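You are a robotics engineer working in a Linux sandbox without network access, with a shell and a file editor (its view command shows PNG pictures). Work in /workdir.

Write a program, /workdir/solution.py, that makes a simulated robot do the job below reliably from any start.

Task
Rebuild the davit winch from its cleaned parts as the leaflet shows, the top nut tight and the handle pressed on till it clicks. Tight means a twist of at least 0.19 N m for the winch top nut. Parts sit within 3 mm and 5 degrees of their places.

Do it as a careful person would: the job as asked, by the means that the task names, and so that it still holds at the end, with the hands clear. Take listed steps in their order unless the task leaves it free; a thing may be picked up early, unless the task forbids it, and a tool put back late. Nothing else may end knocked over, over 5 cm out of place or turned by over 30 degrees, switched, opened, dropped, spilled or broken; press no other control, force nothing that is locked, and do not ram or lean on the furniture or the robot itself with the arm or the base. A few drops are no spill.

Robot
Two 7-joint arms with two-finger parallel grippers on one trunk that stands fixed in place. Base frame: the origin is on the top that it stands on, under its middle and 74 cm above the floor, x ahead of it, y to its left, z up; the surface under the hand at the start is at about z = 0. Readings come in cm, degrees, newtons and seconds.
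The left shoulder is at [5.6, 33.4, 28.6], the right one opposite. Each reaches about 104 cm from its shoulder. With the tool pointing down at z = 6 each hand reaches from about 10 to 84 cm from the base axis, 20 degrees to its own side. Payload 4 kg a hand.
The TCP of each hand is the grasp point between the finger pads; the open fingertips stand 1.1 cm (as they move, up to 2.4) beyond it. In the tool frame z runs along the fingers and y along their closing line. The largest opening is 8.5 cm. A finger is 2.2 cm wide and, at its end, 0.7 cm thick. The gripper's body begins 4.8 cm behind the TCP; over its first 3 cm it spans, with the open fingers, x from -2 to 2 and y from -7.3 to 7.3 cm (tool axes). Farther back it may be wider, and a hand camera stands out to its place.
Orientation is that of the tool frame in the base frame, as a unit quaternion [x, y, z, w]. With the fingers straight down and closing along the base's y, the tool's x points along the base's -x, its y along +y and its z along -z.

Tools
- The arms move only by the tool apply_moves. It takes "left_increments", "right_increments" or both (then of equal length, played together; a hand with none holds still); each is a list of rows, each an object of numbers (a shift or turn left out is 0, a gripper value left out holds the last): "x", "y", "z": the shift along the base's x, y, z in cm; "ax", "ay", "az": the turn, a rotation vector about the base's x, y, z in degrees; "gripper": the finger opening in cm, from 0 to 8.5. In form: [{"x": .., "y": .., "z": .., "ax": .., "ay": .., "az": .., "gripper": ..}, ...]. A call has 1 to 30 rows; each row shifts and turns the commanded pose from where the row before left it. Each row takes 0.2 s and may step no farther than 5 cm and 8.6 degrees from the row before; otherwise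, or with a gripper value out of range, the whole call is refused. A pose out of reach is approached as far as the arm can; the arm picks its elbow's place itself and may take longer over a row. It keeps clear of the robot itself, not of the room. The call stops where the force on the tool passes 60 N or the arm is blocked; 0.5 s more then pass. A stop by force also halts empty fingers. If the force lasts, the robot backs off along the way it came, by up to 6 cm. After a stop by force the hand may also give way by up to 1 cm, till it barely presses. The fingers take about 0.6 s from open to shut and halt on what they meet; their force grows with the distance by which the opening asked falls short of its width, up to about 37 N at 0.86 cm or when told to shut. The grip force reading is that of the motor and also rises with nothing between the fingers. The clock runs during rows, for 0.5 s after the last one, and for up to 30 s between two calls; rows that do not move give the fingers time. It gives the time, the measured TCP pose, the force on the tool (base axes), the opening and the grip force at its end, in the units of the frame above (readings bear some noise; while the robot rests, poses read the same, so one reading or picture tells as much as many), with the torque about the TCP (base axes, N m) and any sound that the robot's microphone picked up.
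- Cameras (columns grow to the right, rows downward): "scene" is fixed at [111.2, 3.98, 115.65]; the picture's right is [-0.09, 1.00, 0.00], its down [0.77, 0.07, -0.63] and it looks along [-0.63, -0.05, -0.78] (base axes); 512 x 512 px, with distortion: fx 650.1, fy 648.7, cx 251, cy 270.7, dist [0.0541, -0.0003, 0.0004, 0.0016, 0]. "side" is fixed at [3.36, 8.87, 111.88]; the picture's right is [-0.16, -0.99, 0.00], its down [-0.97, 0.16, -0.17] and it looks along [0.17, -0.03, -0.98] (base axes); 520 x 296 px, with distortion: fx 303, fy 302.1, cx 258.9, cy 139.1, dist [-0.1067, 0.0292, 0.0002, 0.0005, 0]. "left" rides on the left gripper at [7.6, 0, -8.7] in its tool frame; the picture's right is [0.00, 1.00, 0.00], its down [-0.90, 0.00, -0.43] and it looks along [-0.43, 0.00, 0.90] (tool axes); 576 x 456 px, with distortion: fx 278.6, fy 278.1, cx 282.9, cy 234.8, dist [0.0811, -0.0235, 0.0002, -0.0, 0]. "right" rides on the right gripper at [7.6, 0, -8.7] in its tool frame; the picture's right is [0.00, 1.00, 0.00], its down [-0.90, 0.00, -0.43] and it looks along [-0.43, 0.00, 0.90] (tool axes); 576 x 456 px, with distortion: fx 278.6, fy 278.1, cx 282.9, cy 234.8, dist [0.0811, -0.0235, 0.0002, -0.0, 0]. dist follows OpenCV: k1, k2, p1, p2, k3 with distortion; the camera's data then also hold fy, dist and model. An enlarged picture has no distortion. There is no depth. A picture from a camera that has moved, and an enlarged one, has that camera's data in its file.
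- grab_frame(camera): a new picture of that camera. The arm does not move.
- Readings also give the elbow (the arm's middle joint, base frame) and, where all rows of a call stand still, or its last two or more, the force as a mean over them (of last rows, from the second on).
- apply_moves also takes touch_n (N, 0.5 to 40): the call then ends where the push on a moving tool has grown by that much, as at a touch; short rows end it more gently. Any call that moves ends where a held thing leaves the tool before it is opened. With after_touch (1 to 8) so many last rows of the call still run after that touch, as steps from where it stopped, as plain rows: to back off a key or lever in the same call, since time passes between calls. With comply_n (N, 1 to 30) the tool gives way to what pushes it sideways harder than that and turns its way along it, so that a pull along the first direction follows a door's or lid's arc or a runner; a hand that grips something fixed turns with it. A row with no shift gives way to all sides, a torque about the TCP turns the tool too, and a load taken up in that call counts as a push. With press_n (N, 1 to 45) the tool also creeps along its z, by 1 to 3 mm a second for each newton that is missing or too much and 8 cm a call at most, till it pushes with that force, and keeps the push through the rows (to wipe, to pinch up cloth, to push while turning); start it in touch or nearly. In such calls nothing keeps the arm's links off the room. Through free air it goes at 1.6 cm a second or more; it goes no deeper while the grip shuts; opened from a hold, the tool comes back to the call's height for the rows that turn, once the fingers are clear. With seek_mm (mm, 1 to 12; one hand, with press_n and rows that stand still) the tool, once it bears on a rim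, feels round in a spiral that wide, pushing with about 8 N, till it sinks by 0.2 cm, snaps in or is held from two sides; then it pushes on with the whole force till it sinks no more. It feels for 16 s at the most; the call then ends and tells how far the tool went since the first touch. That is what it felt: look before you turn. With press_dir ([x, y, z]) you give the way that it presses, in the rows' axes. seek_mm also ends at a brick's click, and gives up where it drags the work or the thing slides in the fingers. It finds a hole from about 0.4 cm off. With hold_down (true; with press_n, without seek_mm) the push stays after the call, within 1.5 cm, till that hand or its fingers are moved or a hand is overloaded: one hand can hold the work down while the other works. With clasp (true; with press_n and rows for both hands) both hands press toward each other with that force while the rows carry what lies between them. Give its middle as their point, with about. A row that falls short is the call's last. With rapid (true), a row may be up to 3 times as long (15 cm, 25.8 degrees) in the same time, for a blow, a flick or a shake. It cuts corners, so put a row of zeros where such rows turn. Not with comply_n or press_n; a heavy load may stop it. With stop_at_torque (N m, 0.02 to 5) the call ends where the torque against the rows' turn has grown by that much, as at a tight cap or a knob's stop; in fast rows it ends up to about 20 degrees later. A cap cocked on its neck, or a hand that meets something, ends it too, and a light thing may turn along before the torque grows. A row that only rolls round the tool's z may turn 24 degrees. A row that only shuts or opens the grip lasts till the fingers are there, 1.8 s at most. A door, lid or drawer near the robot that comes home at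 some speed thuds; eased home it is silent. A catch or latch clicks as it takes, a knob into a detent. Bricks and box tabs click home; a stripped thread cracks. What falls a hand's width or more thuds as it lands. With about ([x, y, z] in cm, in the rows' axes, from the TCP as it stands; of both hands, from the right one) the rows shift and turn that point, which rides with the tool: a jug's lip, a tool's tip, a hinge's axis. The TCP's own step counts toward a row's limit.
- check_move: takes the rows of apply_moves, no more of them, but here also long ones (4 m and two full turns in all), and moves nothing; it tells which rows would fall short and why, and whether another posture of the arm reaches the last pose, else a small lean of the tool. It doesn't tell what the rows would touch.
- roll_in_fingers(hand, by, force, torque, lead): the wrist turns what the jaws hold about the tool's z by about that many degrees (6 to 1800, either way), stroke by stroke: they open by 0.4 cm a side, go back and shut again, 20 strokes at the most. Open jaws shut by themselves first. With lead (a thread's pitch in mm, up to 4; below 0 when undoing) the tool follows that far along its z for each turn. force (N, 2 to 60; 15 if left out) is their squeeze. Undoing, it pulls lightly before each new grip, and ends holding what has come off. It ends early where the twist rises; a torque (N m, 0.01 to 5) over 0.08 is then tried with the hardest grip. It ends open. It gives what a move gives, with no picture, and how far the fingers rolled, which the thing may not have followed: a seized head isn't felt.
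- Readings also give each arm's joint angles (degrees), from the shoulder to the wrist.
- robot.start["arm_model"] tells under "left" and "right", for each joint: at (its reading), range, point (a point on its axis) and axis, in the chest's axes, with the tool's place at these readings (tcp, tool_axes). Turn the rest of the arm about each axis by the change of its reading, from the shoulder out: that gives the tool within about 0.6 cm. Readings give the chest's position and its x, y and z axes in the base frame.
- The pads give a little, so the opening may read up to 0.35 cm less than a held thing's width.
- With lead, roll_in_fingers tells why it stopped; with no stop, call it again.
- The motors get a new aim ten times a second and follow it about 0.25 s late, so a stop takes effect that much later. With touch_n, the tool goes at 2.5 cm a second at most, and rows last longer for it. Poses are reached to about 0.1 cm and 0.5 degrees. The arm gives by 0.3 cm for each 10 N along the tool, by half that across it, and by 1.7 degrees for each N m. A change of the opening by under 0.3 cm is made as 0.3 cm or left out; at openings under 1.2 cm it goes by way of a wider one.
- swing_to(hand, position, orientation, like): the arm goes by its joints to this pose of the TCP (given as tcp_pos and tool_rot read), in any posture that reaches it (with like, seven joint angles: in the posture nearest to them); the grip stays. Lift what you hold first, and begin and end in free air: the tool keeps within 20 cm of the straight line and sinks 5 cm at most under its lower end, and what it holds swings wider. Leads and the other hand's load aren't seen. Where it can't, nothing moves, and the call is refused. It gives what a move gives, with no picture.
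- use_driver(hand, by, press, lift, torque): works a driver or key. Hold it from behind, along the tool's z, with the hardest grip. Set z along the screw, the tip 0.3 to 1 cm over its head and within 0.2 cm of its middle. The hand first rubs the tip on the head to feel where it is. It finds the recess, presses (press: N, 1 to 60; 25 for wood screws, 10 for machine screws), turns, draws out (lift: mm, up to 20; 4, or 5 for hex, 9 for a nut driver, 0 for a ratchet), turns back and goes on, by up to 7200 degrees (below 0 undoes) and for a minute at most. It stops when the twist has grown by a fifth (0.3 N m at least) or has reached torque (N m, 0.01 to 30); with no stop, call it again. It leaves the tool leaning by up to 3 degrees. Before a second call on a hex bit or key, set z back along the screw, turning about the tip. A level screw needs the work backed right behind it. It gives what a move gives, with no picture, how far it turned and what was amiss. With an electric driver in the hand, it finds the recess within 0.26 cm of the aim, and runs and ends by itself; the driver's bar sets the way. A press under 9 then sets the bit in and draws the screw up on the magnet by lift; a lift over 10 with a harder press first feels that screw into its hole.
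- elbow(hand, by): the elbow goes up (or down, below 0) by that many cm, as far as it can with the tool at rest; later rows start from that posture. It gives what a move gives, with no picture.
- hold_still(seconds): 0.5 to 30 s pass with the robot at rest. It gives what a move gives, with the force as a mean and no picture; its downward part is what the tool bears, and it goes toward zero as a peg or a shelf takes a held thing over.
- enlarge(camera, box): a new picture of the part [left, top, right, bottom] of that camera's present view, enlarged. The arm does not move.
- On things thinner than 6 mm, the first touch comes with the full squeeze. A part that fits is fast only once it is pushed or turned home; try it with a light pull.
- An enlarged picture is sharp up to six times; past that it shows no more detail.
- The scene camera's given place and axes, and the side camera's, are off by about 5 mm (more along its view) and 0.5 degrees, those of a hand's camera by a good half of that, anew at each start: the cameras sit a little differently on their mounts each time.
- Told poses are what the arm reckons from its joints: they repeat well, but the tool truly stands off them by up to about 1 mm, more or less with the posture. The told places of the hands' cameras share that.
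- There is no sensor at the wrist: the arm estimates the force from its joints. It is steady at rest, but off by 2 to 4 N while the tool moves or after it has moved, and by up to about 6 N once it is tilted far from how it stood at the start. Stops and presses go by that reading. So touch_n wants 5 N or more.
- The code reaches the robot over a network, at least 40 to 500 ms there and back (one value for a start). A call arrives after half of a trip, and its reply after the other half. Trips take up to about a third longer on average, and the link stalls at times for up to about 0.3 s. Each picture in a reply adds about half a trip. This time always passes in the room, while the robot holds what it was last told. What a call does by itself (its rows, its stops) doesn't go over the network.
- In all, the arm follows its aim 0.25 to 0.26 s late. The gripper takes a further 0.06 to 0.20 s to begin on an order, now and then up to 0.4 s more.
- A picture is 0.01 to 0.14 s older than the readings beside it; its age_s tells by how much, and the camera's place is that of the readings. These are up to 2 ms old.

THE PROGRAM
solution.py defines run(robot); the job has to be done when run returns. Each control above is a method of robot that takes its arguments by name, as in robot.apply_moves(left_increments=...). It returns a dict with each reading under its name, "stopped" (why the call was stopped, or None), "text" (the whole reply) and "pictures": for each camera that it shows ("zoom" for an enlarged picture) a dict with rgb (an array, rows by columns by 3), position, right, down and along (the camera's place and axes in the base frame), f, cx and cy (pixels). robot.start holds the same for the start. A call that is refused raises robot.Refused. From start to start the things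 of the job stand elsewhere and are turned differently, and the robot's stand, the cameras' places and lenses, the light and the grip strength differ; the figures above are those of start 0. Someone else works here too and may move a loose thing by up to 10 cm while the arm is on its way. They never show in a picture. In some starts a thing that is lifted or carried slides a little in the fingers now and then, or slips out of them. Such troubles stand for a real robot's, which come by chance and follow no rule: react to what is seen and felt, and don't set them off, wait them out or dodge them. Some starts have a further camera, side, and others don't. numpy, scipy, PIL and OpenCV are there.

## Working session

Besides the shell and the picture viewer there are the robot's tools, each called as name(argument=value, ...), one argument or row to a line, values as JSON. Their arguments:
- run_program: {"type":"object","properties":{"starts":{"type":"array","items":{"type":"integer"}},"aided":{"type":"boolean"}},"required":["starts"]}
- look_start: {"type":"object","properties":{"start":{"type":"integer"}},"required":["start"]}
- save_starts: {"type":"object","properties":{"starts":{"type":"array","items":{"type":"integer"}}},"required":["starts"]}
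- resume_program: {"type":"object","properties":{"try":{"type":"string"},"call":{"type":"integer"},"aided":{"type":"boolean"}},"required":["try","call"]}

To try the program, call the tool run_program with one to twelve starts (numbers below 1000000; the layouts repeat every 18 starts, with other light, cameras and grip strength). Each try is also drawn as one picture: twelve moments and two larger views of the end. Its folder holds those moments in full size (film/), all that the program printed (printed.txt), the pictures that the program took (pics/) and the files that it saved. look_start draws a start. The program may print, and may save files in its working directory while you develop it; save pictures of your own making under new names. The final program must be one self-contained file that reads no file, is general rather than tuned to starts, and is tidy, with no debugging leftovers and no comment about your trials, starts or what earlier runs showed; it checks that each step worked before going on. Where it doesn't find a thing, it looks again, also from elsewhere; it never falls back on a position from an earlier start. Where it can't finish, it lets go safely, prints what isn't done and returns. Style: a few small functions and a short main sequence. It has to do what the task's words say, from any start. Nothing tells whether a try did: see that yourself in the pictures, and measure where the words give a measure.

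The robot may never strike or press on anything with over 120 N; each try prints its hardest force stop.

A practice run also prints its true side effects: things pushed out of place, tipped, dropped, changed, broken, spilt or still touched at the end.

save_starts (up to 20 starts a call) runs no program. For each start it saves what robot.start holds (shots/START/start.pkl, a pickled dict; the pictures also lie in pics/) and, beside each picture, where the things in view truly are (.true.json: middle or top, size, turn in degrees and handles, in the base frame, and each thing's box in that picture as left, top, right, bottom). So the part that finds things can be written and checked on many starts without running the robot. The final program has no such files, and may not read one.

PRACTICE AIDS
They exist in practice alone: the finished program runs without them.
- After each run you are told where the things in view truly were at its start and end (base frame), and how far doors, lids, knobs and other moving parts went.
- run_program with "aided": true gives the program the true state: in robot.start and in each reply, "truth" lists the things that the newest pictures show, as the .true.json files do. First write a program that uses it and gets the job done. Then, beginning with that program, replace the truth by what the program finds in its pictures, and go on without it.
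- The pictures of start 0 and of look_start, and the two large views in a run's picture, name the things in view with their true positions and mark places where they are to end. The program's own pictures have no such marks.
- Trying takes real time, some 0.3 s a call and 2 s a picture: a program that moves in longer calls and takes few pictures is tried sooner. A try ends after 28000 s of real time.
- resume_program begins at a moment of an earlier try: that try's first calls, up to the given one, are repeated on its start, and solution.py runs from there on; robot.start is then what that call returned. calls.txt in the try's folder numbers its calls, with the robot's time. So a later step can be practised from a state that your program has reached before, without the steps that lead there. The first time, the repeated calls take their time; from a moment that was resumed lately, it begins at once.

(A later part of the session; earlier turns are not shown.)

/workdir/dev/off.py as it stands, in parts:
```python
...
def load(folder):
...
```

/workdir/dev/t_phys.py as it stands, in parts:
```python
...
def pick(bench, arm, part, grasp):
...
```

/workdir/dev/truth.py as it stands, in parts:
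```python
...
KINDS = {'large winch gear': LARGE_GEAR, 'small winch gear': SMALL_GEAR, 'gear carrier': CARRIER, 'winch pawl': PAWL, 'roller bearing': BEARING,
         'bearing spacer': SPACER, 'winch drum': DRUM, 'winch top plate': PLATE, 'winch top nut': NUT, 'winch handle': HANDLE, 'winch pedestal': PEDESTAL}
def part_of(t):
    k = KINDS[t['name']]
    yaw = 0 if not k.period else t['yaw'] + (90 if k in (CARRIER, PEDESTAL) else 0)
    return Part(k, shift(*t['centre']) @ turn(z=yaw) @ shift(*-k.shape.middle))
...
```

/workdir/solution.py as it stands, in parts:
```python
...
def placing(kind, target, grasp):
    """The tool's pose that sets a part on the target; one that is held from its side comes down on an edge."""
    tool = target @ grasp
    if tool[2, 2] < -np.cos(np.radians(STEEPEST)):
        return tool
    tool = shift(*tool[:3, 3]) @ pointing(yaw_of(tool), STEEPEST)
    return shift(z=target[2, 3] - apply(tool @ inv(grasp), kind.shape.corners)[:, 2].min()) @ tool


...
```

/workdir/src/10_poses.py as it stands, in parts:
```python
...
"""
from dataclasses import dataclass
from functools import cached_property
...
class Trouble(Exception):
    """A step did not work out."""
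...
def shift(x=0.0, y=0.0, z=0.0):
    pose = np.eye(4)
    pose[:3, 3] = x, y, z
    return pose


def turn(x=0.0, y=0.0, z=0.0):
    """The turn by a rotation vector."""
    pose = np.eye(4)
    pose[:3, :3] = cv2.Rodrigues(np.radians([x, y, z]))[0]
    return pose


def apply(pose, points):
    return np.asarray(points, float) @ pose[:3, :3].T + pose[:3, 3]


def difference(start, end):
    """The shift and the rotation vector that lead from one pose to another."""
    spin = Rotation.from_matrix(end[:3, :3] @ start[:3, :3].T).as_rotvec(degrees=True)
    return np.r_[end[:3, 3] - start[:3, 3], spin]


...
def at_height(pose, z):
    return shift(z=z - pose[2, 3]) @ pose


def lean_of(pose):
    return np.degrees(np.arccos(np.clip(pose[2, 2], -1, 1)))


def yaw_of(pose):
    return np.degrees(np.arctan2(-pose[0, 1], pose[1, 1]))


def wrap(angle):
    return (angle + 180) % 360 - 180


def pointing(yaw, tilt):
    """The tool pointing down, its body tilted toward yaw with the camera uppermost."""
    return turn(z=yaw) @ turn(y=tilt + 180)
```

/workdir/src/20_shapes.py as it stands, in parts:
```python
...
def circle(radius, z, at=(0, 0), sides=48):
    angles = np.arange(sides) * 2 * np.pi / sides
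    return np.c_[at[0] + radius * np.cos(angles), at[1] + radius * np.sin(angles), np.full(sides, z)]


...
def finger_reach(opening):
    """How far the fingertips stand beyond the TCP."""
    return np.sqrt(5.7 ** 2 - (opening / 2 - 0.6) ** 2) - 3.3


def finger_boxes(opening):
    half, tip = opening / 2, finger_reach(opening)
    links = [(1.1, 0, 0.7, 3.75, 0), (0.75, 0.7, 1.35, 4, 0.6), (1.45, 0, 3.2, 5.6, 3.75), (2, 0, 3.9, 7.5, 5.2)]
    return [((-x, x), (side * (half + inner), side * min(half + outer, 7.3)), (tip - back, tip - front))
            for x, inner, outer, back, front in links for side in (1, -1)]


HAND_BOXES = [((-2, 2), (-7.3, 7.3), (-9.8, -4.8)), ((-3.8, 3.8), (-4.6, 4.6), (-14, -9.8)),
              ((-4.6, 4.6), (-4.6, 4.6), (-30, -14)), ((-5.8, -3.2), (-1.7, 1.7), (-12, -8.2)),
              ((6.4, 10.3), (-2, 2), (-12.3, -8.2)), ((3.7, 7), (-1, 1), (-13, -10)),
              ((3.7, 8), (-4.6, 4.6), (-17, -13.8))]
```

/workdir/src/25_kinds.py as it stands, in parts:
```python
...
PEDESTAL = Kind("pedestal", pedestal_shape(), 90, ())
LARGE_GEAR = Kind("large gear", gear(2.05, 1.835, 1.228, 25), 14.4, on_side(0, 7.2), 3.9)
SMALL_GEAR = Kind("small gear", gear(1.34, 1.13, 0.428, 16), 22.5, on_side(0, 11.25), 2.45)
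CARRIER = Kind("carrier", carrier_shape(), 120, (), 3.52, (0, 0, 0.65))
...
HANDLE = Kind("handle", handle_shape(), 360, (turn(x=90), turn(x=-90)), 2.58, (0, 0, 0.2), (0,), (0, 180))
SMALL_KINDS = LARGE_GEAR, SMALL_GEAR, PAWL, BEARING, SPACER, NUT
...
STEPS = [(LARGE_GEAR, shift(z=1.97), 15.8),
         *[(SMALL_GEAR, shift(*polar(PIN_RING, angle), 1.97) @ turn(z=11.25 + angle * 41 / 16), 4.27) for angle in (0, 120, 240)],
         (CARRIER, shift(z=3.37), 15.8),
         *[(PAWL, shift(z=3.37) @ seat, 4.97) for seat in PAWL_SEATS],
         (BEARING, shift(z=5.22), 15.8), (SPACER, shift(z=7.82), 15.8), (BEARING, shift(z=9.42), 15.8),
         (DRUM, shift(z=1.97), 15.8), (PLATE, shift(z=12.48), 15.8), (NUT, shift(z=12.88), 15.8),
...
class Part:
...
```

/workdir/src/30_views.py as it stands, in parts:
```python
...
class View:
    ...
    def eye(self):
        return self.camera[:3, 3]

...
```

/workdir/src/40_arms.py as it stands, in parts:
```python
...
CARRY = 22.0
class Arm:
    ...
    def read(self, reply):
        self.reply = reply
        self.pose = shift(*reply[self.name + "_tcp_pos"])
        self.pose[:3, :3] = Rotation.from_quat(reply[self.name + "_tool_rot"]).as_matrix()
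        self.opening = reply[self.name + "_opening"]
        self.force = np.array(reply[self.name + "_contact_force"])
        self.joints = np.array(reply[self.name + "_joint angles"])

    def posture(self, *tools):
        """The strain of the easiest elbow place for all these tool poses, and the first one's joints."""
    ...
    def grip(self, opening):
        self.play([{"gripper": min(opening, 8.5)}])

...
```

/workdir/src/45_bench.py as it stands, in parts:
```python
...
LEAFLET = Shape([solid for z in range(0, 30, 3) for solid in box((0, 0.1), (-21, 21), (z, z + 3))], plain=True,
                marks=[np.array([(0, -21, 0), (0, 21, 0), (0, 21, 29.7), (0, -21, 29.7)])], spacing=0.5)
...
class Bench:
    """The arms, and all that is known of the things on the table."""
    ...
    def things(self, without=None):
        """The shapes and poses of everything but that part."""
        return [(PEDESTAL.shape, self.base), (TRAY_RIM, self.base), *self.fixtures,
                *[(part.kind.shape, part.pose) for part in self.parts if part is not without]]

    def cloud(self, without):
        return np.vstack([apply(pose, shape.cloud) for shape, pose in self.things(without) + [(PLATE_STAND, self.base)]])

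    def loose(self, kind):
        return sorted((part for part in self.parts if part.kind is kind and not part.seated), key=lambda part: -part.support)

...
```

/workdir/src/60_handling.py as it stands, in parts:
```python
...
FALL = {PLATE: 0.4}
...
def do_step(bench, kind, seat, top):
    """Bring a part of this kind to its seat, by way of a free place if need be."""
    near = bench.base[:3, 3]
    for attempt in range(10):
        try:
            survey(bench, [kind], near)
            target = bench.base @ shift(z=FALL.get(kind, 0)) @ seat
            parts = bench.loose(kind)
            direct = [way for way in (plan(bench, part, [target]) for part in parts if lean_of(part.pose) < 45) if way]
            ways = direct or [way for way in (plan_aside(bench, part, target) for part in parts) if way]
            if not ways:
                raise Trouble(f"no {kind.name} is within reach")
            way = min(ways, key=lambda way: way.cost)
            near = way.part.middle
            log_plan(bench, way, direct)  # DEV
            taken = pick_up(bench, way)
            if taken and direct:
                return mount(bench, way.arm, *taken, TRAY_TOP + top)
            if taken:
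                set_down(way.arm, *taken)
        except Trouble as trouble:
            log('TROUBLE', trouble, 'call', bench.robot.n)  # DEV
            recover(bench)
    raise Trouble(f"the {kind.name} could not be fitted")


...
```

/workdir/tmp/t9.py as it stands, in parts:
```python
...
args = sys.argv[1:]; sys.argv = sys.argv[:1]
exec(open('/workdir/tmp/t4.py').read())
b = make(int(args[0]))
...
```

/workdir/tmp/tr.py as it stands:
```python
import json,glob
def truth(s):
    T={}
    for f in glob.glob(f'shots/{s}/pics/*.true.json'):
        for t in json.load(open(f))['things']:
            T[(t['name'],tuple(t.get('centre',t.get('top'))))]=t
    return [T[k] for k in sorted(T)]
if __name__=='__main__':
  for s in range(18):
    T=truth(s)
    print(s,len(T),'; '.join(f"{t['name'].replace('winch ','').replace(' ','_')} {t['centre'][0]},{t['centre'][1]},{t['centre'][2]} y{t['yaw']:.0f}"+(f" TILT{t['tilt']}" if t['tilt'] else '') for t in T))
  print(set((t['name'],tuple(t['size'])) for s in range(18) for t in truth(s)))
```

```bash
cd /workdir && python3 - <<'EOF'
import sys; sys.path.insert(0,'tmp')
from tr import truth
for s in (0,1,2,3,11):
    for t in truth(s):
        if 'gear' in t['name'] and 'carrier' not in t['name'] or s==0: print(s, {k:v for k,v in t.items() if k not in ('box',)})
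EOF
cat runs/010_start3/log.txt | cut -c1-220 | head -70
```

```text
0 {'name': 'bearing spacer', 'centre': [33.3, 27.1, 2.0], 'size': [3.4, 3.4, 1.6], 'yaw': -143.0, 'tilt': 0, 'foot_top_z': [1.2, 2.8]}
0 {'name': 'gear carrier', 'centre': [44.1, 7.9, 2.2], 'size': [9.0, 9.0, 1.9], 'yaw': -78.0, 'tilt': 0, 'foot_top_z': [1.2, 3.1]}
0 {'name': 'large winch gear', 'centre': [25.6, 5.4, 1.9], 'size': [3.9, 3.9, 1.4], 'yaw': -90.0, 'tilt': 0, 'foot_top_z': [1.2, 2.6]}
0 {'name': 'roller bearing', 'centre': [46.5, 25.1, 2.5], 'size': [3.5, 3.5, 2.6], 'yaw': -15.0, 'tilt': 0, 'foot_top_z': [1.2, 3.8]}
0 {'name': 'roller bearing', 'centre': [46.6, 18.6, 2.5], 'size': [3.5, 3.5, 2.6], 'yaw': -19.0, 'tilt': 0, 'foot_top_z': [1.2, 3.8]}
0 {'name': 'small winch gear', 'centre': [15.6, 21.4, 0.7], 'size': [2.5, 2.5, 1.4], 'yaw': 147.0, 'tilt': 0, 'foot_top_z': [0.0, 1.4]}
0 {'name': 'small winch gear', 'centre': [22.8, 28.5, 1.9], 'size': [2.5, 2.5, 1.4], 'yaw': 144.0, 'tilt': 0, 'foot_top_z': [1.2, 2.6]}
0 {'name': 'small winch gear', 'centre': [35.0, 21.1, 1.9], 'size': [2.5, 2.5, 1.4], 'yaw': 118.0, 'tilt': 0, 'foot_top_z': [1.2, 2.6]}
0 {'name': 'winch drum', 'centre': [43.1, -27.6, 6.4], 'size': [10.6, 10.6, 10.4], 'yaw': -90.0, 'tilt': 0, 'foot_top_z': [1.2, 11.7]}
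0 {'name': 'winch handle', 'centre': [25.6, -31.1, 4.9], 'size': [17.6, 2.6, 7.4], 'yaw': -90.0, 'tilt': 0, 'foot_top_z': [1.2, 8.6]}
0 {'name': 'winch leaflet', 'centre': [63.8, 0.1, 13.3], 'size': [42.0, 19.3, 26.5], 'yaw': -92.0, 'tilt': 0, 'foot_top_z': [0.0, 26.5]}
0 {'name': 'winch pawl', 'centre': [23.6, 17.9, 1.9], 'size': [2.4, 1.2, 1.4], 'yaw': 79.0, 'tilt': 0, 'foot_top_z': [1.2, 2.6]}
0 {'name': 'winch pawl', 'centre': [30.0, 28.1, 1.7], 'size': [2.4, 1.2, 1.4], 'yaw': -146.0, 'tilt': 90, 'foot_top_z': [0.9, 2.5]}
0 {'name': 'winch pawl', 'centre': [45.1, -1.4, 1.9], 'size': [2.4, 1.2, 1.4], 'yaw': -6.0, 'tilt': 0, 'foot_top_z': [1.2, 2.6]}
0 {'name': 'winch top nut', 'centre': [36.0, -40.6, 1.8], 'size': [3.4, 3.4, 1.2], 'yaw': 14.0, 'tilt': 0, 'foot_top_z': [1.2, 2.4]}
0 {'name': 'winch top plate', 'centre': [45.6, -40.6, 2.3], 'size': [5.2, 5.2, 0.4], 'yaw': -90.0, 'tilt': 0, 'foot_top_z': [2.1, 2.5]}
1 {'name': 'large winch gear', 'centre': [15.8, 15.0, 0.7], 'size': [3.9, 3.9, 1.4], 'yaw': -147.0, 'tilt': 0, 'foot_top_z': [0.0, 1.4]}
1 {'name': 'small winch gear', 'centre': [16.8, 8.5, 0.7], 'size': [2.5, 2.5, 1.4], 'yaw': -77.0, 'tilt': 0, 'foot_top_z': [0.0, 1.4]}
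1 {'name': 'small winch gear', 'centre': [21.9, 43.8, 1.9], 'size': [2.5, 2.5, 1.4], 'yaw': -15.0, 'tilt': 0, 'foot_top_z': [1.2, 2.6]}
1 {'name': 'small winch gear', 'centre': [28.2, 26.5, 1.9], 'size': [2.5, 2.5, 1.4], 'yaw': -136.0, 'tilt': 0, 'foot_top_z': [1.2, 2.6]}
2 {'name': 'large winch gear', 'centre': [15.9, -16.4, 0.7], 'size': [3.9, 3.9, 1.4], 'yaw': 39.0, 'tilt': 0, 'foot_top_z': [0.0, 1.4]}
2 {'name': 'small winch gear', 'centre': [16.8, 9.0, 0.7], 'size': [2.5, 2.5, 1.4], 'yaw': -91.0, 'tilt': 0, 'foot_top_z': [0.0, 1.4]}
2 {'name': 'small winch gear', 'centre': [23.6, 25.5, 1.9], 'size': [2.5, 2.5, 1.4], 'yaw': 117.0, 'tilt': 0, 'foot_top_z': [1.2, 2.6]}
2 {'name': 'small winch gear', 'centre': [32.3, 27.9, 1.9], 'size': [2.5, 2.5, 1.4], 'yaw': 131.0, 'tilt': 0, 'foot_top_z': [1.2, 2.6]}
3 {'name': 'large winch gear', 'centre': [25.6, 15.4, 1.9], 'size': [3.9, 3.9, 1.4], 'yaw': -90.0, 'tilt': 0, 'foot_top_z': [1.2, 2.6]}
3 {'name': 'small winch gear', 'centre': [20.9, 36.2, 1.9], 'size': [2.5, 2.5, 1.4], 'yaw': 44.0, 'tilt': 0, 'foot_top_z': [1.2, 2.6]}
3 {'name': 'small winch gear', 'centre': [21.1, 26.9, 1.9], 'size': [2.5, 2.5, 1.4], 'yaw': -164.0, 'tilt': 0, 'foot_top_z': [1.2, 2.6]}
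3 {'name': 'small winch gear', 'centre': [30.9, 38.2, 1.9], 'size': [2.5, 2.5, 1.4], 'yaw': -150.0, 'tilt': 0, 'foot_top_z': [1.2, 2.6]}
11 {'name': 'large winch gear', 'centre': [25.0, 9.0, 1.9], 'size': [3.9, 3.9, 1.4], 'yaw': -90.0, 'tilt': 0, 'foot_top_z': [1.2, 2.6]}
11 {'name': 'small winch gear', 'centre': [23.7, 28.9, 2.4], 'size': [2.5, 2.5, 1.4], 'yaw': 102.0, 'tilt': 90, 'foot_top_z': [0.7, 4.2]}
11 {'name': 'small winch gear', 'centre': [28.0, 31.9, 1.9], 'size': [2.5, 2.5, 1.4], 'yaw': 72.0, 'tilt': 0, 'foot_top_z': [1.2, 2.6]}
11 {'name': 'small winch gear', 'centre': [47.0, 28.9, 2.4], 'size': [2.5, 2.5, 1.4], 'yaw': 55.0, 'tilt': 90, 'foot_top_z': [0.7, 4.2]}
calib [-0.22 -0.12  0.08  0.27 -0.18 -0.37 35.51  1.38  0.37]
calib [ 0.11 -0.07 -0.04  0.07  0.21 -0.11 35.58  1.32 -0.04]
plan large gear left 60.0 -105.0 -120.04 call 14
pick large gear [-0.02 -0.04 -0.02 -0.04  0.   -0.  ] 0.49
  down t49 stop=None z3.48 F[0.8 0.1 1.7] op4.85 
  grip t51 stop=None z3.51 F[ 1.1 -0.5  1.1] op3.85  38.8
  lift t52 stop=None z6.60 F[ 0.9 -0.1 -0.3] op3.85 
  hover [ 0.01  0.05 -0.    0.11  0.25  0.  ] 0.58 truth [-0.03 -0.01  0.07] 0 ped [-0.03  0.04 -0.    0.    0.01  0.13]
  seat t64 stop=None z5.50 F[-0.5 -0.7  4. ] op3.85  above -0.0
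  open t65 stop=None z5.48 F[ 0.  -0.8  1.3] op4.85 
  up t67 stop=None z22.04 F[2.  1.1 0.7] op4.85 
  result (array([0.05, 0.15, 0.03]), 0, -106.0, [3.2, 4.6]) 0.24
plan small gear left 45.0 -0.0 -0.04 call 30
pick small gear [-0.02  0.    0.01 -0.06  0.03  0.  ] 0.46
  down t85 stop=None z3.91 F[0.5 0.  2.4] op3.45 
  grip t86 stop=None z3.93 F[ 0.6 -0.1  2.8] op2.40  39.1
  lift t88 stop=None z6.99 F[-0.4 -0.3  1.3] op2.40 
  hover [-0.09  0.18  0.04 -0.63  1.47  0.  ] 0.45 truth [0.05 0.04 0.01] 2 ped [-0.03  0.06  0.03 -0.02  0.01  0.04]
  seat t96 stop=None z5.92 F[0.4 0.9 6.3] op2.35  above 0.02
  open t97 stop=None z5.91 F[ 0.5 -0.2  2.7] op3.40 
  up t99 stop=None z21.96 F[0.  0.3 1.7] op3.40 
  result (array([0.01, 0.02, 0.  ]), 0, -165.0, [3.2, 4.6]) 0.35
plan small gear right 52.0 -135.0 119.96 call 47
pick small gear [-0.03 -0.02 -0.   -0.04 -0.03 -0.  ] 0.44
  down t124 stop=None z3.76 F[ 0.7 -0.4  0.4] op3.45 
  grip t126 stop=None z3.81 F[ 0.9 -0.5  0.6] op2.35  38.9
  lift t127 stop=None z6.84 F[ 1.4 -0.2  0.2] op2.35 
```

View /workdir/start0/pics/000_scene.png

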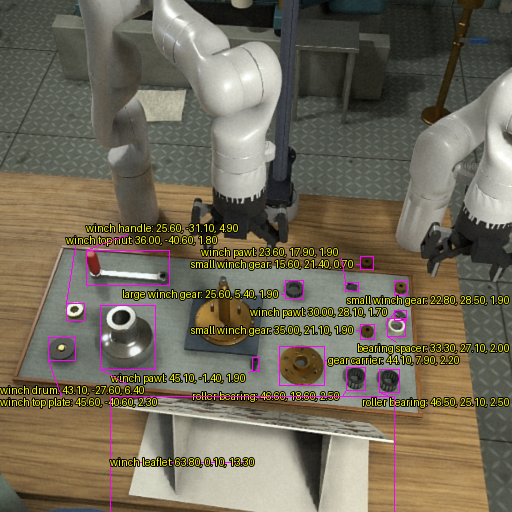

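```bash
cd /workdir && cat > src/50_plan.py <<'EOF'
# ---------------------------------------------------------------- planning

PLAY, STEEPEST, HOVER = 0.75, 63, shift(z=6)


@dataclass
class Hold:
    """A way to hold a part: one of its equal poses, the tool's pose, the width between the pads, and a cost."""
    pose: np.ndarray
    tool: np.ndarray
    width: float
    cost: float


@dataclass
class Plan:
    cost: float
    arm: Arm
    part: Part
    hold: Hold
    goal: np.ndarray
    direct: bool = False

    @property
    def grasp(self):
        return inv(self.hold.pose) @ self.hold.tool


def pads_at(point, width, tilt):
    """The tilted tool that has the lowest point of its pads at this point when they hold that width."""
    return shift(*point) @ pointing(0, tilt) @ shift(1.1 * np.sign(tilt), 0, -finger_reach(width))


def firm_holds(kind, pose):
    """The ways to hold a standing part for fitting it."""
    x, y, z = kind.grip
    yaws = kind.yaws or np.arange(0, 360, kind.period if 0 < kind.period < 30 else 15)
    return [Hold(pose, pose @ shift(x, y) @ turn(z=yaw) @ pads_at((back, 0, z), kind.width, tilt), kind.width, tilt / 120 + back)
            for yaw, tilt, back in product(yaws, kind.tilts, (0, 0.3))]


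def righting_holds(kind, pose, floor):
    """The ways to hold a lying part so that it can be stood up."""
    point = np.array((15, 0, 3.5) if kind is HANDLE else kind.grip) - (0, 0, 0.15)
    depth = min(0.4, apply(pose, kind.shape.middle)[2] - floor - 0.53)
    poses = [pose] if kind is HANDLE else [pose, pose @ shift(z=kind.shape.size[2]) @ turn(x=180)]
    return [Hold(pose, pose @ shift(*point - depth * pose[2, :3]) @ turn(z=np.angle(pose[2, :2] @ (1, 1j), deg=True))
                 @ pads_at((0, 0, 0), kind.width, 80), kind.width, 0) for pose in poses]


def rough_holds(kind, pose, floor):
    """The ways to pinch a part just as it lies, good enough to carry it."""
    core = apply(pose, kind.shape.corners if kind in SMALL_KINDS else circle(kind.width / 2, kind.grip[2] + 0.45))
    holds = []
    for yaw in range(0, 360, 15):
        x, y, z = apply(turn(z=-yaw), core).T
        width = np.ptp(y)
        starts, ends = np.array([(x[side].min(), x[side].max()) for side in (y < y.min() + 0.08, y > y.max() - 0.08)]).T
        skew = max(0, starts.max() - ends.min()) / width
        for tilt, offset, depth in product((0, 20, -20, 40), (0, -0.6, 0.6), (0.45, 0.2 if lean_of(pose) > 45 else -0.1)):
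            height = max((z.min() + z.max()) / 2 - depth, floor + 0.2)
            tips = shift((starts.max() + ends.min()) / 2 + offset, y.min() + width / 2, height) @ pointing(0, tilt)
            cost = 5 * skew + abs(tilt) / 60 + abs(offset) - depth
            holds += [Hold(pose, turn(z=yaw) @ tips @ shift(z=-finger_reach(width)), width, cost)] * int(skew < 0.5)
    return holds


def equal_poses(kind, pose):
    return [pose @ turn(z=yaw) for yaw in np.arange(0, 360, kind.period or 15)]


def placing(kind, target, grasp):
    """The tool's pose that sets a part on the target; one that is held from its side comes down on an edge."""
    tool = target @ grasp
    if 180 - lean_of(tool) < STEEPEST:
        return tool
    tool = shift(*tool[:3, 3]) @ pointing(yaw_of(tool), STEEPEST)
    return shift(z=target[2, 3] - apply(tool @ inv(grasp), kind.shape.corners)[:, 2].min()) @ tool


class Planner:
    """Works out how one part can be moved among all the other things."""

    def __init__(self, bench, part):
        self.bench, self.part, self.kind = bench, part, part.kind
        self.cloud, self.efforts = bench.cloud(part), {}

    def crowding(self, tool, grasp, width):
        """How near the hand comes to things while its fingers close on that width; infinite if it hits them."""
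        spans = np.sort([*finger_boxes(width), *finger_boxes(width + PLAY), *HAND_BOXES], axis=2)
        fingers = np.arange(len(spans)) < len(spans) - len(HAND_BOXES)
        corners = apply(tool, [corner for span in spans for corner in product(*span)])
        heights = (corners[:, 2] - self.bench.floor(corners)).reshape(-1, 8).min(1)
        own = apply(inv(grasp), self.kind.shape.cloud)
        near = np.vstack([apply(inv(tool), self.cloud), own[abs(own[:, 1]) > width / 2 + 0.3]])
        near = near[((near > spans[..., 0].min(0) - 2) & (near < spans[..., 1].max(0) + 2)).all(1), None]
        outside = np.maximum(spans[..., 0] - near, near - spans[..., 1]).clip(0)
        gaps = np.minimum(np.sqrt((outside ** 2).sum(2).min(0, initial=99)), heights + 0.1)
        tight, close = gaps[fingers].min(), gaps[~fingers].min()
        if tight < 0.1 or close < 0.4:
            return np.inf
        return 4 * max(0, 1 - tight / 0.6) ** 2 + 3 * max(0, 1 - close / 2) ** 2

    def effort(self, arm, tool, hold):
        key = arm, *tool.round(2).ravel()
        if key not in self.efforts:
            strain = arm.posture(tool, at_height(tool, max(CARRY, tool[2, 3] + 8)))[0]
            self.efforts[key] = strain + (strain < np.inf and self.crowding(tool, inv(hold.pose) @ hold.tool, hold.width))
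        return self.efforts[key]

    def easiest(self, holds, targets):
        """The easiest plan with one of these holds that ends on one of the targets, or None."""
        picks = [(self.effort(arm, hold.tool, hold) + hold.cost + 0.5 * (arm is not self.bench.arm)
                  + min(1, norm(difference(arm.pose, HOVER @ hold.tool)) / 30), arm, hold)
                 for arm, hold in product(self.bench.arms, holds if targets else [])]
        best = Plan(np.inf, None, self.part, None, None)
        for cost, arm, hold in sorted(picks, key=lambda pick: pick[0]):
            grasp = inv(hold.pose) @ hold.tool
            for target in targets * int(cost < best.cost):
                place = placing(self.kind, target, grasp)
                total = cost + self.effort(arm, place, hold) + abs(wrap(yaw_of(place) - yaw_of(hold.tool))) / 360
                if total < best.cost:
                    best = Plan(total, arm, self.part, hold, place @ inv(grasp))
        return best if best.arm else None

    def to_seat(self, pose, seat):
        if lean_of(pose) < 45:
            return self.easiest(firm_holds(self.kind, pose), equal_poses(self.kind, seat))
        return None

    def aside(self, seat):
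        """A plan that stands the part on a free place from which it can be fitted, or at least lays it there."""
        kind, pose, middle = self.kind, self.part.pose, self.part.middle
        floor, others = self.bench.floor(middle), cKDTree(self.cloud[:, :2])
        spots = [self.bench.base @ shift(x, y) for x in range(-10, 13, 2) for y in range(-32, 33, 2)]
        spots.sort(key=lambda spot: 0.04 * norm(spot[:3, 3] - middle) - min(7, others.query(spot[:2, 3])[0]))
        lying = shift(*-middle[:2], -apply(pose, kind.shape.corners)[:, 2].min()) @ pose
        ways = [(righting_holds(kind, pose, floor), shift(*-kind.shape.middle[:2]))] * int(lean_of(pose) > 45)
        for (holds, rest), spot in product(ways + [(rough_holds(kind, pose, floor), lying)], spots[:60:10]):
            targets = [spot @ turn(z=yaw) @ rest for yaw in range(0, 360, 30)]
            targets = [target for target in targets if others.query(apply(target, kind.shape.cloud)[:, :2])[0].min() > 1.2]
            if lean_of(rest) < 45:
                onward = [self.to_seat(target, seat) for target in targets[:12 if kind.yaws else 1]]
                targets = [target for target, plan in zip(targets, onward * 12) if plan]
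            plan = self.easiest(holds, targets)
            if plan:
                return plan
        return None


def choose(bench, kind, seat):
    """The best plan for a loose part of this kind: straight to the seat if possible."""
    planners = [Planner(bench, part) for part in bench.loose(kind)]
    direct = [plan for plan in (planner.to_seat(planner.part.pose, seat) for planner in planners) if plan]
    plans = direct or [plan for plan in (planner.aside(seat) for planner in planners) if plan]
    if not plans:
        raise Trouble(f"no {kind.name} is within reach")
    return replace(min(plans, key=lambda plan: plan.cost), direct=bool(direct))


EOF
sed -i 's/^from dataclasses import dataclass$/from dataclasses import dataclass, replace/' src/10_poses.py
sed -i 's/on_side(0, 7.2), 3.9)/on_side(0, 7.2), 4.1)/; s/on_side(0, 11.25), 2.45)/on_side(0, 11.25), 2.65)/' src/25_kinds.py
cat > tmp/t4.py <<'EOF'
exec(open('/workdir/dev/off.py').read()); exec(open('/workdir/dev/truth.py').read())
sys.path.insert(0, '/workdir/tmp'); from tr import truth
LEAF = {0: .1, 1: -.4, 5: -12.2, 6: -2.1, 12: -4.7, 17: -6.7}
def make(s):
    robot = types.SimpleNamespace(start=pickle.load(open(f'/workdir/shots/{s}/start.pkl', 'rb')))
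    b = Bench(robot); T = truth(s)
    for t in T:
        if t['name'] not in KINDS or 'pedestal' in t['name']: continue
        p = part_of(t)
        if t['tilt'] == 90: p.pose = shift(*t['centre']) @ turn(z=t['yaw']) @ p.kind.lying[0] @ shift(*-p.kind.shape.middle)
        b.parts.append(p)
    ped = [t['centre'][:2] for t in T if 'pedestal' in t['name']] + [np.add(t['centre'][:2], (-10, 32)) for t in T if 'plate' in t['name']]
    b.base = shift(*ped[0], 1.2); b.fixtures.append((LEAFLET, shift(ped[0][0] + 18.55, LEAF.get(s, -3), 0) @ turn(y=27)))
    return b
for s in map(int, sys.argv[1:]):
    b = make(s); out = []; t = time.time()
    for kind, seat, top in STEPS:
        target = b.base @ shift(z=FALL.get(kind, 0)) @ seat
        for k in range(4):
            t1 = time.time()
            try: w = choose(b, kind, target)
            except Trouble:
                p = (b.loose(kind) or [Part(kind, np.eye(4))])[0]; out.append(f'{kind.name[:7]} NONE@{p.middle[0]:.0f},{p.middle[1]:.0f}'); break
            p = w.part; b.arm = w.arm
            if w.cost > 5.5 or not w.direct: out.append(f'{kind.name[:7]} {"" if w.direct else "ASIDE"} {w.arm.name[0]} t{180 - lean_of(w.hold.tool):.0f} w{w.hold.width:.1f} c{w.cost:.1f}/{w.hold.cost:.1f} {time.time() - t1:.0f}s')
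            if w.direct: break
            p.pose = w.goal if lean_of(w.goal) > 45 else shift(*w.goal[:2, 3], 1.2) @ turn(z=yaw_of(w.goal))
        p.pose, p.seated = b.base @ seat, True
    print(s, round(time.time() - t), '|'.join(out), flush=True)
EOF
export OMP_NUM_THREADS=1 OPENBLAS_NUM_THREADS=1
(timeout 550 python3 tmp/t4.py 0 1 2 3 4 5 6 7 8 > tmp/o1.txt 2>&1 &  timeout 550 python3 tmp/t4.py 9 10 11 12 13 14 15 16 17 > tmp/o2.txt 2>&1; wait); cat tmp/o1.txt tmp/o2.txt
```

```text
0 26 small g  l t45 w2.6 c5.9/0.4 1s|pawl ASIDE l t0 w1.1 c1.7/0.7 7s|pawl ASIDE r t0 w2.8 c5.1/0.7 4s|pawl ASIDE r t10 w2.5 c3.7/0.0 1s
1 19 large g  r t60 w4.1 c6.8/0.8 2s|small g  r t60 w2.6 c8.0/0.8 1s|pawl ASIDE l t40 w1.2 c6.6/1.4 4s|pawl NONE@16,31
2 25 large g  r t60 w4.1 c6.6/0.8 2s|small g ASIDE r t0 w2.7 c1.7/0.7 3s|pawl ASIDE l t0 w1.1 c1.1/0.1 5s|pawl ASIDE r t0 w1.1 c2.6/0.7 2s|pawl ASIDE r t10 w2.5 c4.4/0.0 1s
3 14 pawl ASIDE r t0 w2.3 c2.7/1.6 1s
4 24 small g NONE@17,33|pawl ASIDE r t20 w2.4 c2.8/1.0 5s|pawl NONE@16,38
5 22 large g  l t52 w4.1 c6.9/0.7 1s|small g ASIDE r t20 w2.7 c2.6/0.4 3s|pawl ASIDE l t20 w2.4 c1.9/0.4 4s|pawl  l t38 w2.5 c7.6/0.6 0s|pawl ASIDE r t20 w2.4 c2.1/0.4 2s
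6 22 large g ASIDE r t20 w4.1 c2.9/0.4 4s|pawl ASIDE l t0 w1.1 c1.1/0.1 5s|pawl  l t38 w2.5 c5.7/0.3 0s|pawl ASIDE r t0 w2.2 c3.5/2.0 2s
7 18 large g ASIDE r t20 w4.1 c2.4/0.4 3s|small g  r t60 w2.6 c8.0/0.8 1s|pawl ASIDE r t0 w2.5 c2.0/-0.2 4s|pawl ASIDE r t10 w2.5 c3.5/0.0 1s
8 17 pawl ASIDE l t0 w1.1 c1.1/0.1 4s|pawl ASIDE r t20 w1.1 c2.9/1.0 1s
9 15 large g  r t60 w4.1 c6.8/0.8 2s|small g  l t45 w2.6 c5.9/0.4 0s|pawl ASIDE r t20 w2.4 c2.3/0.4 2s|pawl ASIDE r t0 w2.4 c2.0/1.0 1s
10 21 small g NONE@16,40|pawl ASIDE l t20 w1.1 c2.3/0.4 3s|pawl  l t45 w2.5 c7.2/0.4 0s|pawl ASIDE r t0 w2.4 c2.6/0.9 2s|top nut NONE@55,-27
11 15 small g ASIDE r t10 w2.6 c2.0/0.0 2s|small g ASIDE l t10 w2.6 c2.9/0.0 1s|pawl ASIDE r t0 w2.4 c1.9/0.1 2s
12 21 large g ASIDE r t0 w4.1 c1.7/0.1 4s|pawl ASIDE l t0 w2.6 c5.5/2.2 5s|pawl ASIDE r t10 w2.5 c4.5/0.0 1s
13 18 large g  r t60 w4.1 c9.4/0.8 2s|pawl NONE@16,20
14 18 large g  l t52 w4.1 c7.5/0.7 1s|small g  l t38 w2.6 c5.9/0.6 1s|pawl ASIDE l t0 w1.1 c1.1/0.1 4s|pawl ASIDE r t0 w1.1 c1.6/0.1 2s|handle ASIDE l t10 w2.6 c2.1/0.0 0s
15 17 small g ASIDE r t0 w2.7 c1.5/0.1 3s|pawl ASIDE r t20 w1.1 c2.2/0.4 2s|pawl ASIDE r t20 w2.3 c5.3/1.9 1s
16 18 small g  l t45 w2.6 c6.0/0.7 1s|pawl ASIDE l t0 w1.1 c2.0/0.7 5s|pawl  l t38 w2.5 c6.4/0.3 0s|pawl ASIDE r t20 w2.4 c3.1/1.0 1s
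17 13 small g  r t60 w2.6 c7.4/0.8 1s|pawl ASIDE r t20 w1.1 c1.6/0.4 1s
```

```bash
cd /workdir && cat > tmp/t10.py <<'EOF'
import sys
args = sys.argv[1:]; sys.argv = sys.argv[:1]
exec(open('/workdir/tmp/t4.py').read())
def gaps_of(b, tool, width, cloud):
    spans = np.sort([*finger_boxes(width), *finger_boxes(width + PLAY), *HAND_BOXES], axis=2)
    corners = apply(tool, [corner for span in spans for corner in product(*span)])
    heights = (corners[:, 2] - b.floor(corners)).reshape(-1, 8).min(1)
    near = apply(inv(tool), cloud)[:, None]
    outside = np.maximum(spans[..., 0] - near, near - spans[..., 1]).clip(0)
    g = np.sqrt((outside ** 2).sum(2).min(0))
    return g, heights
for a in args:
    s, x, y = map(float, a.split(',')); b = make(int(s))
    part = min(b.parts, key=lambda p: norm(p.middle[:2] - (x, y)))
    order = [k for k, _, _ in STEPS]
    b.parts = [p for p in b.parts if order.index(p.kind) >= order.index(part.kind)]
    cloud = b.cloud(part); cloud = cloud[norm(cloud - part.middle, axis=1) < 30]
    print(s, part.kind.name, part.middle, 'rel', part.middle - b.base[:3, 3], 'lean', round(lean_of(part.pose)), 'yaw', round(yaw_of(part.pose)), [(p.kind.name, p.middle[:2] - part.middle[:2]) for p in b.parts if p is not part and norm(p.middle - part.middle) < 9])
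    rows = []
    for h in rough_holds(part.kind, part.pose, b.floor(part.middle)):
        ps = [a.posture(h.tool, at_height(h.tool, CARRY))[0] for a in b.arms]
        if min(ps) == np.inf: continue
        g, hh = gaps_of(b, h.tool, h.width, cloud)
        rows.append((min(g[:16].min(), hh.min() + .1, g[16:].min() - .3), '   yaw %4.0f tilt %2.0f w %.1f fing %.2f(%d) hand %.2f(%d) floor %.2f(%d) cost %.1f ' % (yaw_of(h.tool), 180 - lean_of(h.tool), h.width, g[:16].min(), g[:16].argmin(), g[16:].min(), g[16:].argmin(), hh.min(), hh.argmin(), h.cost) + str(np.round(ps, 1))))
    print('\n'.join(r[1] for r in sorted(rows)[::-1][:6]))
EOF
python3 tmp/t10.py 1,16,31 4,17,33 4,16,38 10,16,40 10,55,-27 13,16,20; python3 - <<'EOF'
import sys; sys.path.insert(0,'/workdir/tmp')
from tr import truth
for s in (10,13):
    for t in truth(s): print(s, t['name'], t['centre'], t['tilt'], t['yaw'])
EOF
```

```text
1.0 pawl [16.3 30.6  0.7] rel [-19.3  24.2  -0.5] lean 0 yaw 140 []
   yaw  150 tilt 20 w 1.2 fing 0.00(1) hand 4.18(3) floor -0.08(11) cost 0.4 [inf  0.]
   yaw  150 tilt 20 w 1.2 fing 0.00(1) hand 3.59(3) floor 0.42(0) cost 1.0 [inf  0.]
   yaw  135 tilt 20 w 1.1 fing 0.00(1) hand 3.40(3) floor -0.08(11) cost 1.0 [inf  0.]
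   yaw  -30 tilt 40 w 1.2 fing 0.00(0) hand 3.23(0) floor 0.09(0) cost 1.4 [0.3 0. ]
   yaw   30 tilt 40 w 2.4 fing 0.00(1) hand 3.21(0) floor 0.09(0) cost 0.9 [0.5 inf]
   yaw   30 tilt 40 w 2.4 fing 0.00(1) hand 3.04(4) floor 0.09(0) cost 1.5 [0.5 inf]
4.0 small gear [16.7 33.   0.7] rel [-18.9  31.6  -0.5] lean 0 yaw 23 [('pawl', array([-1.,  5.])), ('pawl', array([ 3.5, -6.4]))]
   yaw  165 tilt 20 w 2.7 fing 0.04(9) hand 3.08(3) floor 0.42(0) cost 1.0 [inf  0.]
   yaw  180 tilt  0 w 2.7 fing 0.00(0) hand 0.50(3) floor 0.80(0) cost 0.7 [inf 0.1]
   yaw  180 tilt  0 w 2.7 fing 0.00(0) hand 0.50(3) floor 0.25(0) cost 0.1 [inf 0.1]
   yaw  165 tilt 20 w 2.7 fing 0.00(1) hand 3.67(3) floor 0.42(0) cost 0.4 [inf  0.]
   yaw  150 tilt 20 w 2.7 fing 0.00(1) hand 2.76(3) floor 0.42(0) cost 1.0 [inf  0.]
   yaw  -30 tilt 40 w 2.7 fing 0.00(0) hand 2.39(0) floor 0.09(0) cost 1.4 [0.4 0. ]
4.0 pawl [15.7 38.   0.5] rel [-19.9  36.6  -0.7] lean 90 yaw -158 []
   yaw  150 tilt 20 w 2.6 fing 0.35(11) hand 1.22(0) floor 0.03(0) cost 2.5 [inf 0.3]
   yaw  -30 tilt 20 w 2.6 fing 0.35(10) hand 0.87(6) floor 0.03(0) cost 2.5 [inf 0.3]
   yaw  150 tilt 20 w 2.6 fing 0.00(9) hand 1.76(0) floor 0.03(0) cost 1.9 [inf 0.2]
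   yaw  150 tilt 20 w 2.6 fing 0.00(1) hand 2.33(0) floor 0.03(0) cost 2.5 [inf 0.1]
   yaw  -30 tilt 20 w 2.6 fing 0.00(8) hand 1.12(6) floor 0.03(0) cost 1.9 [inf 0.2]
   yaw  -30 tilt 20 w 2.6 fing 0.00(0) hand 1.51(6) floor 0.03(0) cost 2.5 [inf 0.1]
10.0 small gear [16.4 40.   0.7] rel [-19.2  33.6  -0.5] lean 0 yaw 154 [('pawl', array([ 3.1, -0.8]))]
   yaw  135 tilt 20 w 2.7 fing 0.00(1) hand 0.67(0) floor -0.03(11) cost 1.0 [inf 0.1]
   yaw  120 tilt 40 w 2.7 fing 0.00(3) hand 2.00(0) floor 0.09(0) cost 1.4 [1.6 inf]
   yaw  120 tilt 40 w 2.7 fing 0.00(1) hand 1.77(0) floor 0.09(0) cost 0.8 [1.9 inf]
   yaw  -45 tilt 20 w 2.7 fing 0.00(0) hand 0.67(0) floor -0.03(10) cost 1.0 [inf 0.1]
   yaw  -30 tilt 40 w 2.7 fing 0.00(0) hand 2.66(0) floor 0.09(0) cost 1.4 [0.7 0. ]
   yaw  -15 tilt 40 w 2.7 fing 0.00(0) hand 2.87(0) floor 0.09(0) cost 0.8 [0.3 inf]
10.0 top nut [ 55.  -27.2   0.6] rel [ 19.4 -33.6  -0.6] lean 0 yaw 0 []
   yaw -165 tilt 40 w 3.4 fing 0.00(1) hand 3.00(3) floor -0.01(0) cost 1.4 [inf 0.5]
   yaw -165 tilt 40 w 3.4 fing 0.00(1) hand 2.61(0) floor -0.01(0) cost 0.8 [inf 0.7]
   yaw -165 tilt 20 w 3.4 fing 0.00(1) hand 1.30(4) floor 0.32(0) cost 1.0 [inf 0.3]
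   yaw -165 tilt 20 w 3.4 fing 0.00(1) hand 0.76(4) floor 0.32(0) cost 0.4 [inf 0.3]
   yaw -150 tilt 40 w 3.4 fing 0.00(1) hand 2.09(0) floor -0.01(0) cost 1.4 [inf  0.]
   yaw -150 tilt 20 w 3.4 fing 0.00(9) hand 0.38(4) floor 0.32(0) cost 1.0 [inf 0.1]
13.0 pawl [15.8 19.5  1.9] rel [-14.8  23.1   0.7] lean 0 yaw -145 []
   yaw -150 tilt  0 w 1.1 fing 1.16(9) hand 4.34(0) floor 0.80(0) cost 0.7 [inf  0.]
   yaw   30 tilt  0 w 1.1 fing 1.16(8) hand 4.34(0) floor 0.80(0) cost 0.7 [inf  0.]
   yaw -135 tilt  0 w 1.2 fing 0.84(9) hand 4.28(0) floor 0.80(0) cost 0.7 [inf  0.]
   yaw   45 tilt  0 w 1.2 fing 0.84(8) hand 4.28(0) floor 0.80(0) cost 0.7 [inf  0.]
   yaw   30 tilt  0 w 1.1 fing 0.66(8) hand 4.26(0) floor 0.80(0) cost 0.1 [inf  0.]
   yaw -150 tilt  0 w 1.1 fing 0.66(9) hand 4.26(0) floor 0.80(0) cost 0.1 [inf  0.]
10 bearing spacer [38.6, 40.4, 2.0] 0 -90.0
10 gear carrier [44.1, 22.9, 2.2] 0 -78.0
10 large winch gear [30.8, 36.5, 1.9] 0 112.0
10 roller bearing [41.0, 36.3, 2.5] 0 141.0
10 roller bearing [46.9, 39.1, 2.5] 0 86.0
10 small winch gear [16.2, 8.7, 0.7] 0 39.0
10 small winch gear [16.4, 40.0, 0.7] 0 154.0
10 small winch gear [30.0, 43.8, 1.9] 0 23.0
10 winch drum [43.1, -12.6, 6.4] 0 -90.0
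10 winch handle [25.6, -16.1, 4.9] 0 -90.0
10 winch pawl [16.7, 19.0, 0.7] 0 -125.0
10 winch pawl [19.5, 39.2, 2.2] 15 -147.0
10 winch pawl [33.7, 21.2, 1.9] 0 -20.0
10 winch pedestal [35.6, 6.4, 9.1] 0 -90.0
10 winch top nut [55.0, -27.2, 0.6] 0 -4.0
10 winch top plate [45.6, -25.6, 2.3] 0 -90.0
13 bearing spacer [35.0, 32.5, 2.0] 0 8.0
13 gear carrier [40.5, 17.1, 2.2] 0 -87.0
13 large winch gear [10.6, 6.7, 0.7] 0 122.0
13 roller bearing [35.0, 28.5, 2.5] 0 153.0
13 roller bearing [42.0, 33.8, 2.5] 0 1.0
13 small winch gear [10.9, 23.1, 0.7] 0 -80.0
13 small winch gear [16.0, 29.9, 1.9] 0 129.0
13 small winch gear [27.3, 32.3, 1.9] 0 115.0
13 winch drum [38.1, -22.6, 6.4] 0 -90.0
13 winch handle [20.6, -26.1, 4.9] 0 -90.0
13 winch pawl [15.8, 19.5, 1.9] 0 -145.0
13 winch pawl [20.2, 34.7, 1.9] 0 10.0
13 winch pawl [28.7, 11.2, 1.9] 0 -20.0
13 winch pedestal [30.6, -3.6, 9.1] 0 -90.0
13 winch top nut [30.6, -30.5, 1.8] 0 75.0
13 winch top plate [40.6, -35.6, 2.3] 0 -90.0
```

```bash
cd /workdir && cat > tmp/t11.py <<'EOF'
import sys
sys.argv = sys.argv[:1]
exec(open('/workdir/tmp/t10.py').read().split('for a in args')[0])
b = make(4); part = min(b.parts, key=lambda p: norm(p.middle[:2] - (17, 33)))
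h = [h for h in rough_holds(part.kind, part.pose, 0) if abs(abs(yaw_of(h.tool)) - 180) < 1 and lean_of(h.tool) > 179]
for k in h:
    print(k.tool[:3, 3], gaps_of(b, k.tool, k.width, b.cloud(part))[0])
print(b.base)
for s in (13, 5, 3, 12):
  b = make(s)
  for i, (kind, seat, top) in enumerate(STEPS[:8]):
    p = b.loose(kind)[0]
    pl = Planner(b, p); res = []
    for h in firm_holds(kind, np.eye(4)):
        for T in equal_poses(kind, b.base @ seat)[:3 if kind is CARRIER else 1]:
            for arm in b.arms:
                e = pl.effort(arm, T @ h.tool, h)
                if e < np.inf: res.append((round(e, 1), arm.name[0], round(yaw_of(T @ h.tool)), round(180 - lean_of(h.tool))))
    print(s, kind.name, len(res), [tuple(map(str, r)) for r in sorted(res)[:5]])
    p.pose, p.seated = b.base @ seat, True
EOF
python3 tmp/t11.py
```

```text
[16.7 33.   2.6] [0.4  0.4  0.75 0.75 2.2  2.2  3.16 3.65 0.4  0.4  0.75 0.74 2.26 2.26 3.1  3.71 3.7  1.9  1.1  0.   8.71 9.4  9.4 ]
[16.7  33.    3.15] [0.4  0.4  0.75 0.75 2.75 2.75 3.67 3.86 0.4  0.4  0.75 0.75 2.81 2.81 3.62 3.89 3.7  1.9  1.1  0.   9.21 9.4  9.4 ]
[17.3 33.   2.6] [ 0.    0.    0.15  0.15  2.2   2.2   3.02  3.65  0.    0.    0.15  0.15  2.16  2.26  3.    3.71  4.3   2.5   1.7   0.5   8.71 10.   10.  ]
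[17.3  33.    3.15] [ 0.    0.    0.15  0.15  2.72  2.75  3.54  4.2   0.    0.    0.15  0.15  2.57  2.81  3.53  4.26  4.3   2.5   1.7   0.5   9.21 10.   10.  ]
[16.1 33.   2.6] [1.   1.   1.35 0.98 2.29 2.29 3.27 3.28 1.   1.   1.35 0.65 2.35 2.35 3.3  3.3  3.1  1.3  0.5  0.   8.71 8.8  8.8 ]
[16.1  33.    3.15] [1.   1.   1.35 1.24 2.83 2.83 3.27 3.27 1.   1.   1.35 1.04 2.89 2.89 3.3  3.3  3.1  1.3  0.5  0.   9.21 8.8  8.8 ]
[[ 1.   0.   0.  35.6]
 [ 0.   1.   0.   1.4]
 [ 0.   0.   1.   1.2]
 [ 0.   0.   0.   1. ]]
13 large gear 8 [('1.7', 'r', '115', '60'), ('1.9', 'r', '0', '60'), ('2.3', 'r', '0', '52'), ('2.4', 'l', '0', '60'), ('2.5', 'l', '0', '52')]
13 small gear 19 [('1.2', 'r', '-11', '52'), ('1.3', 'l', '11', '52'), ('1.3', 'r', '-11', '45'), ('1.4', 'l', '11', '45'), ('1.5', 'l', '34', '60')]
13 small gear 13 [('0.8', 'r', '139', '52'), ('0.9', 'r', '116', '45'), ('0.9', 'r', '139', '60'), ('1.0', 'r', '116', '52'), ('1.0', 'r', '116', '52')]
13 small gear 10 [('0.8', 'l', '-139', '52'), ('1.3', 'l', '-116', '45'), ('1.7', 'l', '-116', '52'), ('1.8', 'l', '-116', '52'), ('1.9', 'l', '-116', '45')]
13 carrier 213 [('0.4', 'l', '60', '52'), ('0.4', 'l', '60', '52'), ('0.4', 'l', '60', '52'), ('0.4', 'l', '60', '60'), ('0.4', 'l', '60', '60')]
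13 pawl 10 [('0.6', 'l', '60', '38'), ('0.7', 'l', '60', '45'), ('0.8', 'l', '60', '52'), ('0.9', 'l', '60', '38'), ('0.9', 'l', '60', '45')]
13 pawl 0 []
13 pawl 4 [('0.9', 'r', '-60', '38'), ('1.0', 'r', '-60', '38'), ('1.7', 'r', '-60', '45'), ('2.2', 'r', '-60', '45')]
5 large gear 7 [('1.6', 'r', '115', '60'), ('1.8', 'r', '0', '60'), ('2.2', 'r', '0', '52'), ('2.8', 'l', '0', '52'), ('3.0', 'l', '0', '60')]
5 small gear 18 [('1.2', 'r', '-11', '52'), ('1.4', 'l', '11', '52'), ('1.4', 'r', '-11', '45'), ('1.5', 'l', '11', '45'), ('1.6', 'r', '-34', '60')]
5 small gear 15 [('0.8', 'r', '116', '45'), ('0.9', 'r', '116', '52'), ('0.9', 'r', '116', '52'), ('0.9', 'r', '139', '52'), ('1.0', 'r', '116', '60')]
5 small gear 4 [('2.2', 'l', '-116', '45'), ('2.5', 'l', '-116', '38'), ('2.7', 'l', '-116', '45'), ('3.4', 'l', '-139', '45')]
5 carrier 225 [('0.3', 'l', '60', '52'), ('0.3', 'l', '60', '52'), ('0.3', 'l', '60', '52'), ('0.4', 'l', '60', '45'), ('0.4', 'l', '60', '45')]
5 pawl 12 [('0.6', 'l', '60', '38'), ('0.6', 'l', '60', '45'), ('0.8', 'l', '60', '45'), ('0.8', 'l', '60', '52'), ('0.9', 'l', '60', '38')]
5 pawl 2 [('1.3', 'l', '-180', '38'), ('1.6', 'l', '-180', '38')]
5 pawl 2 [('1.3', 'r', '-60', '38'), ('1.5', 'r', '-60', '38')]
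3 large gear 4 [('2.0', 'l', '-115', '60'), ('2.1', 'r', '115', '60'), ('3.2', 'l', '0', '52'), ('3.4', 'r', '0', '52')]
3 small gear 13 [('1.6', 'r', '-34', '60'), ('1.7', 'l', '11', '45'), ('1.8', 'r', '-11', '45'), ('1.9', 'l', '11', '52'), ('2.0', 'r', '-11', '52')]
3 small gear 15 [('0.7', 'r', '139', '52'), ('0.8', 'r', '139', '60'), ('0.9', 'r', '139', '60'), ('1.1', 'r', '116', '45'), ('1.3', 'r', '116', '52')]
3 small gear 15 [('0.8', 'l', '-139', '52'), ('0.8', 'l', '-139', '60'), ('0.9', 'l', '-139', '60'), ('0.9', 'l', '-116', '45'), ('1.1', 'l', '-116', '52')]
3 carrier 249 [('0.2', 'r', '-60', '52'), ('0.2', 'r', '-60', '52'), ('0.2', 'r', '-60', '52'), ('0.3', 'l', '60', '52'), ('0.3', 'l', '60', '52')]
3 pawl 8 [('0.6', 'l', '60', '38'), ('0.7', 'l', '60', '45'), ('0.7', 'l', '60', '52'), ('0.8', 'l', '60', '45'), ('0.8', 'l', '60', '60')]
3 pawl 8 [('0.9', 'r', '-180', '38'), ('1.0', 'r', '-180', '38'), ('1.2', 'l', '-180', '38'), ('1.2', 'l', '-180', '38'), ('1.3', 'r', '-180', '45')]
3 pawl 4 [('0.8', 'r', '-60', '38'), ('0.9', 'r', '-60', '38'), ('1.6', 'r', '-60', '45'), ('2.1', 'r', '-60', '45')]
12 large gear 4 [('2.0', 'l', '-115', '60'), ('2.1', 'r', '115', '60'), ('3.2', 'l', '0', '52'), ('3.4', 'r', '0', '52')]
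12 small gear 13 [('1.6', 'r', '-34', '60'), ('1.7', 'l', '11', '45'), ('1.8', 'r', '-11', '45'), ('1.9', 'l', '11', '52'), ('2.0', 'r', '-11', '52')]
12 small gear 15 [('0.7', 'r', '139', '52'), ('0.8', 'r', '139', '60'), ('0.9', 'r', '139', '60'), ('1.1', 'r', '116', '45'), ('1.3', 'r', '116', '52')]
12 small gear 15 [('0.8', 'l', '-139', '52'), ('0.8', 'l', '-139', '60'), ('0.9', 'l', '-139', '60'), ('0.9', 'l', '-116', '45'), ('1.1', 'l', '-116', '52')]
12 carrier 249 [('0.2', 'r', '-60', '52'), ('0.2', 'r', '-60', '52'), ('0.2', 'r', '-60', '52'), ('0.3', 'l', '60', '52'), ('0.3', 'l', '60', '52')]
12 pawl 8 [('0.6', 'l', '60', '38'), ('0.7', 'l', '60', '45'), ('0.7', 'l', '60', '52'), ('0.8', 'l', '60', '45'), ('0.8', 'l', '60', '60')]
12 pawl 8 [('0.9', 'r', '-180', '38'), ('1.0', 'r', '-180', '38'), ('1.2', 'l', '-180', '38'), ('1.2', 'l', '-180', '38'), ('1.3', 'r', '-180', '45')]
12 pawl 4 [('0.8', 'r', '-60', '38'), ('0.9', 'r', '-60', '38'), ('1.6', 'r', '-60', '45'), ('2.1', 'r', '-60', '45')]
```

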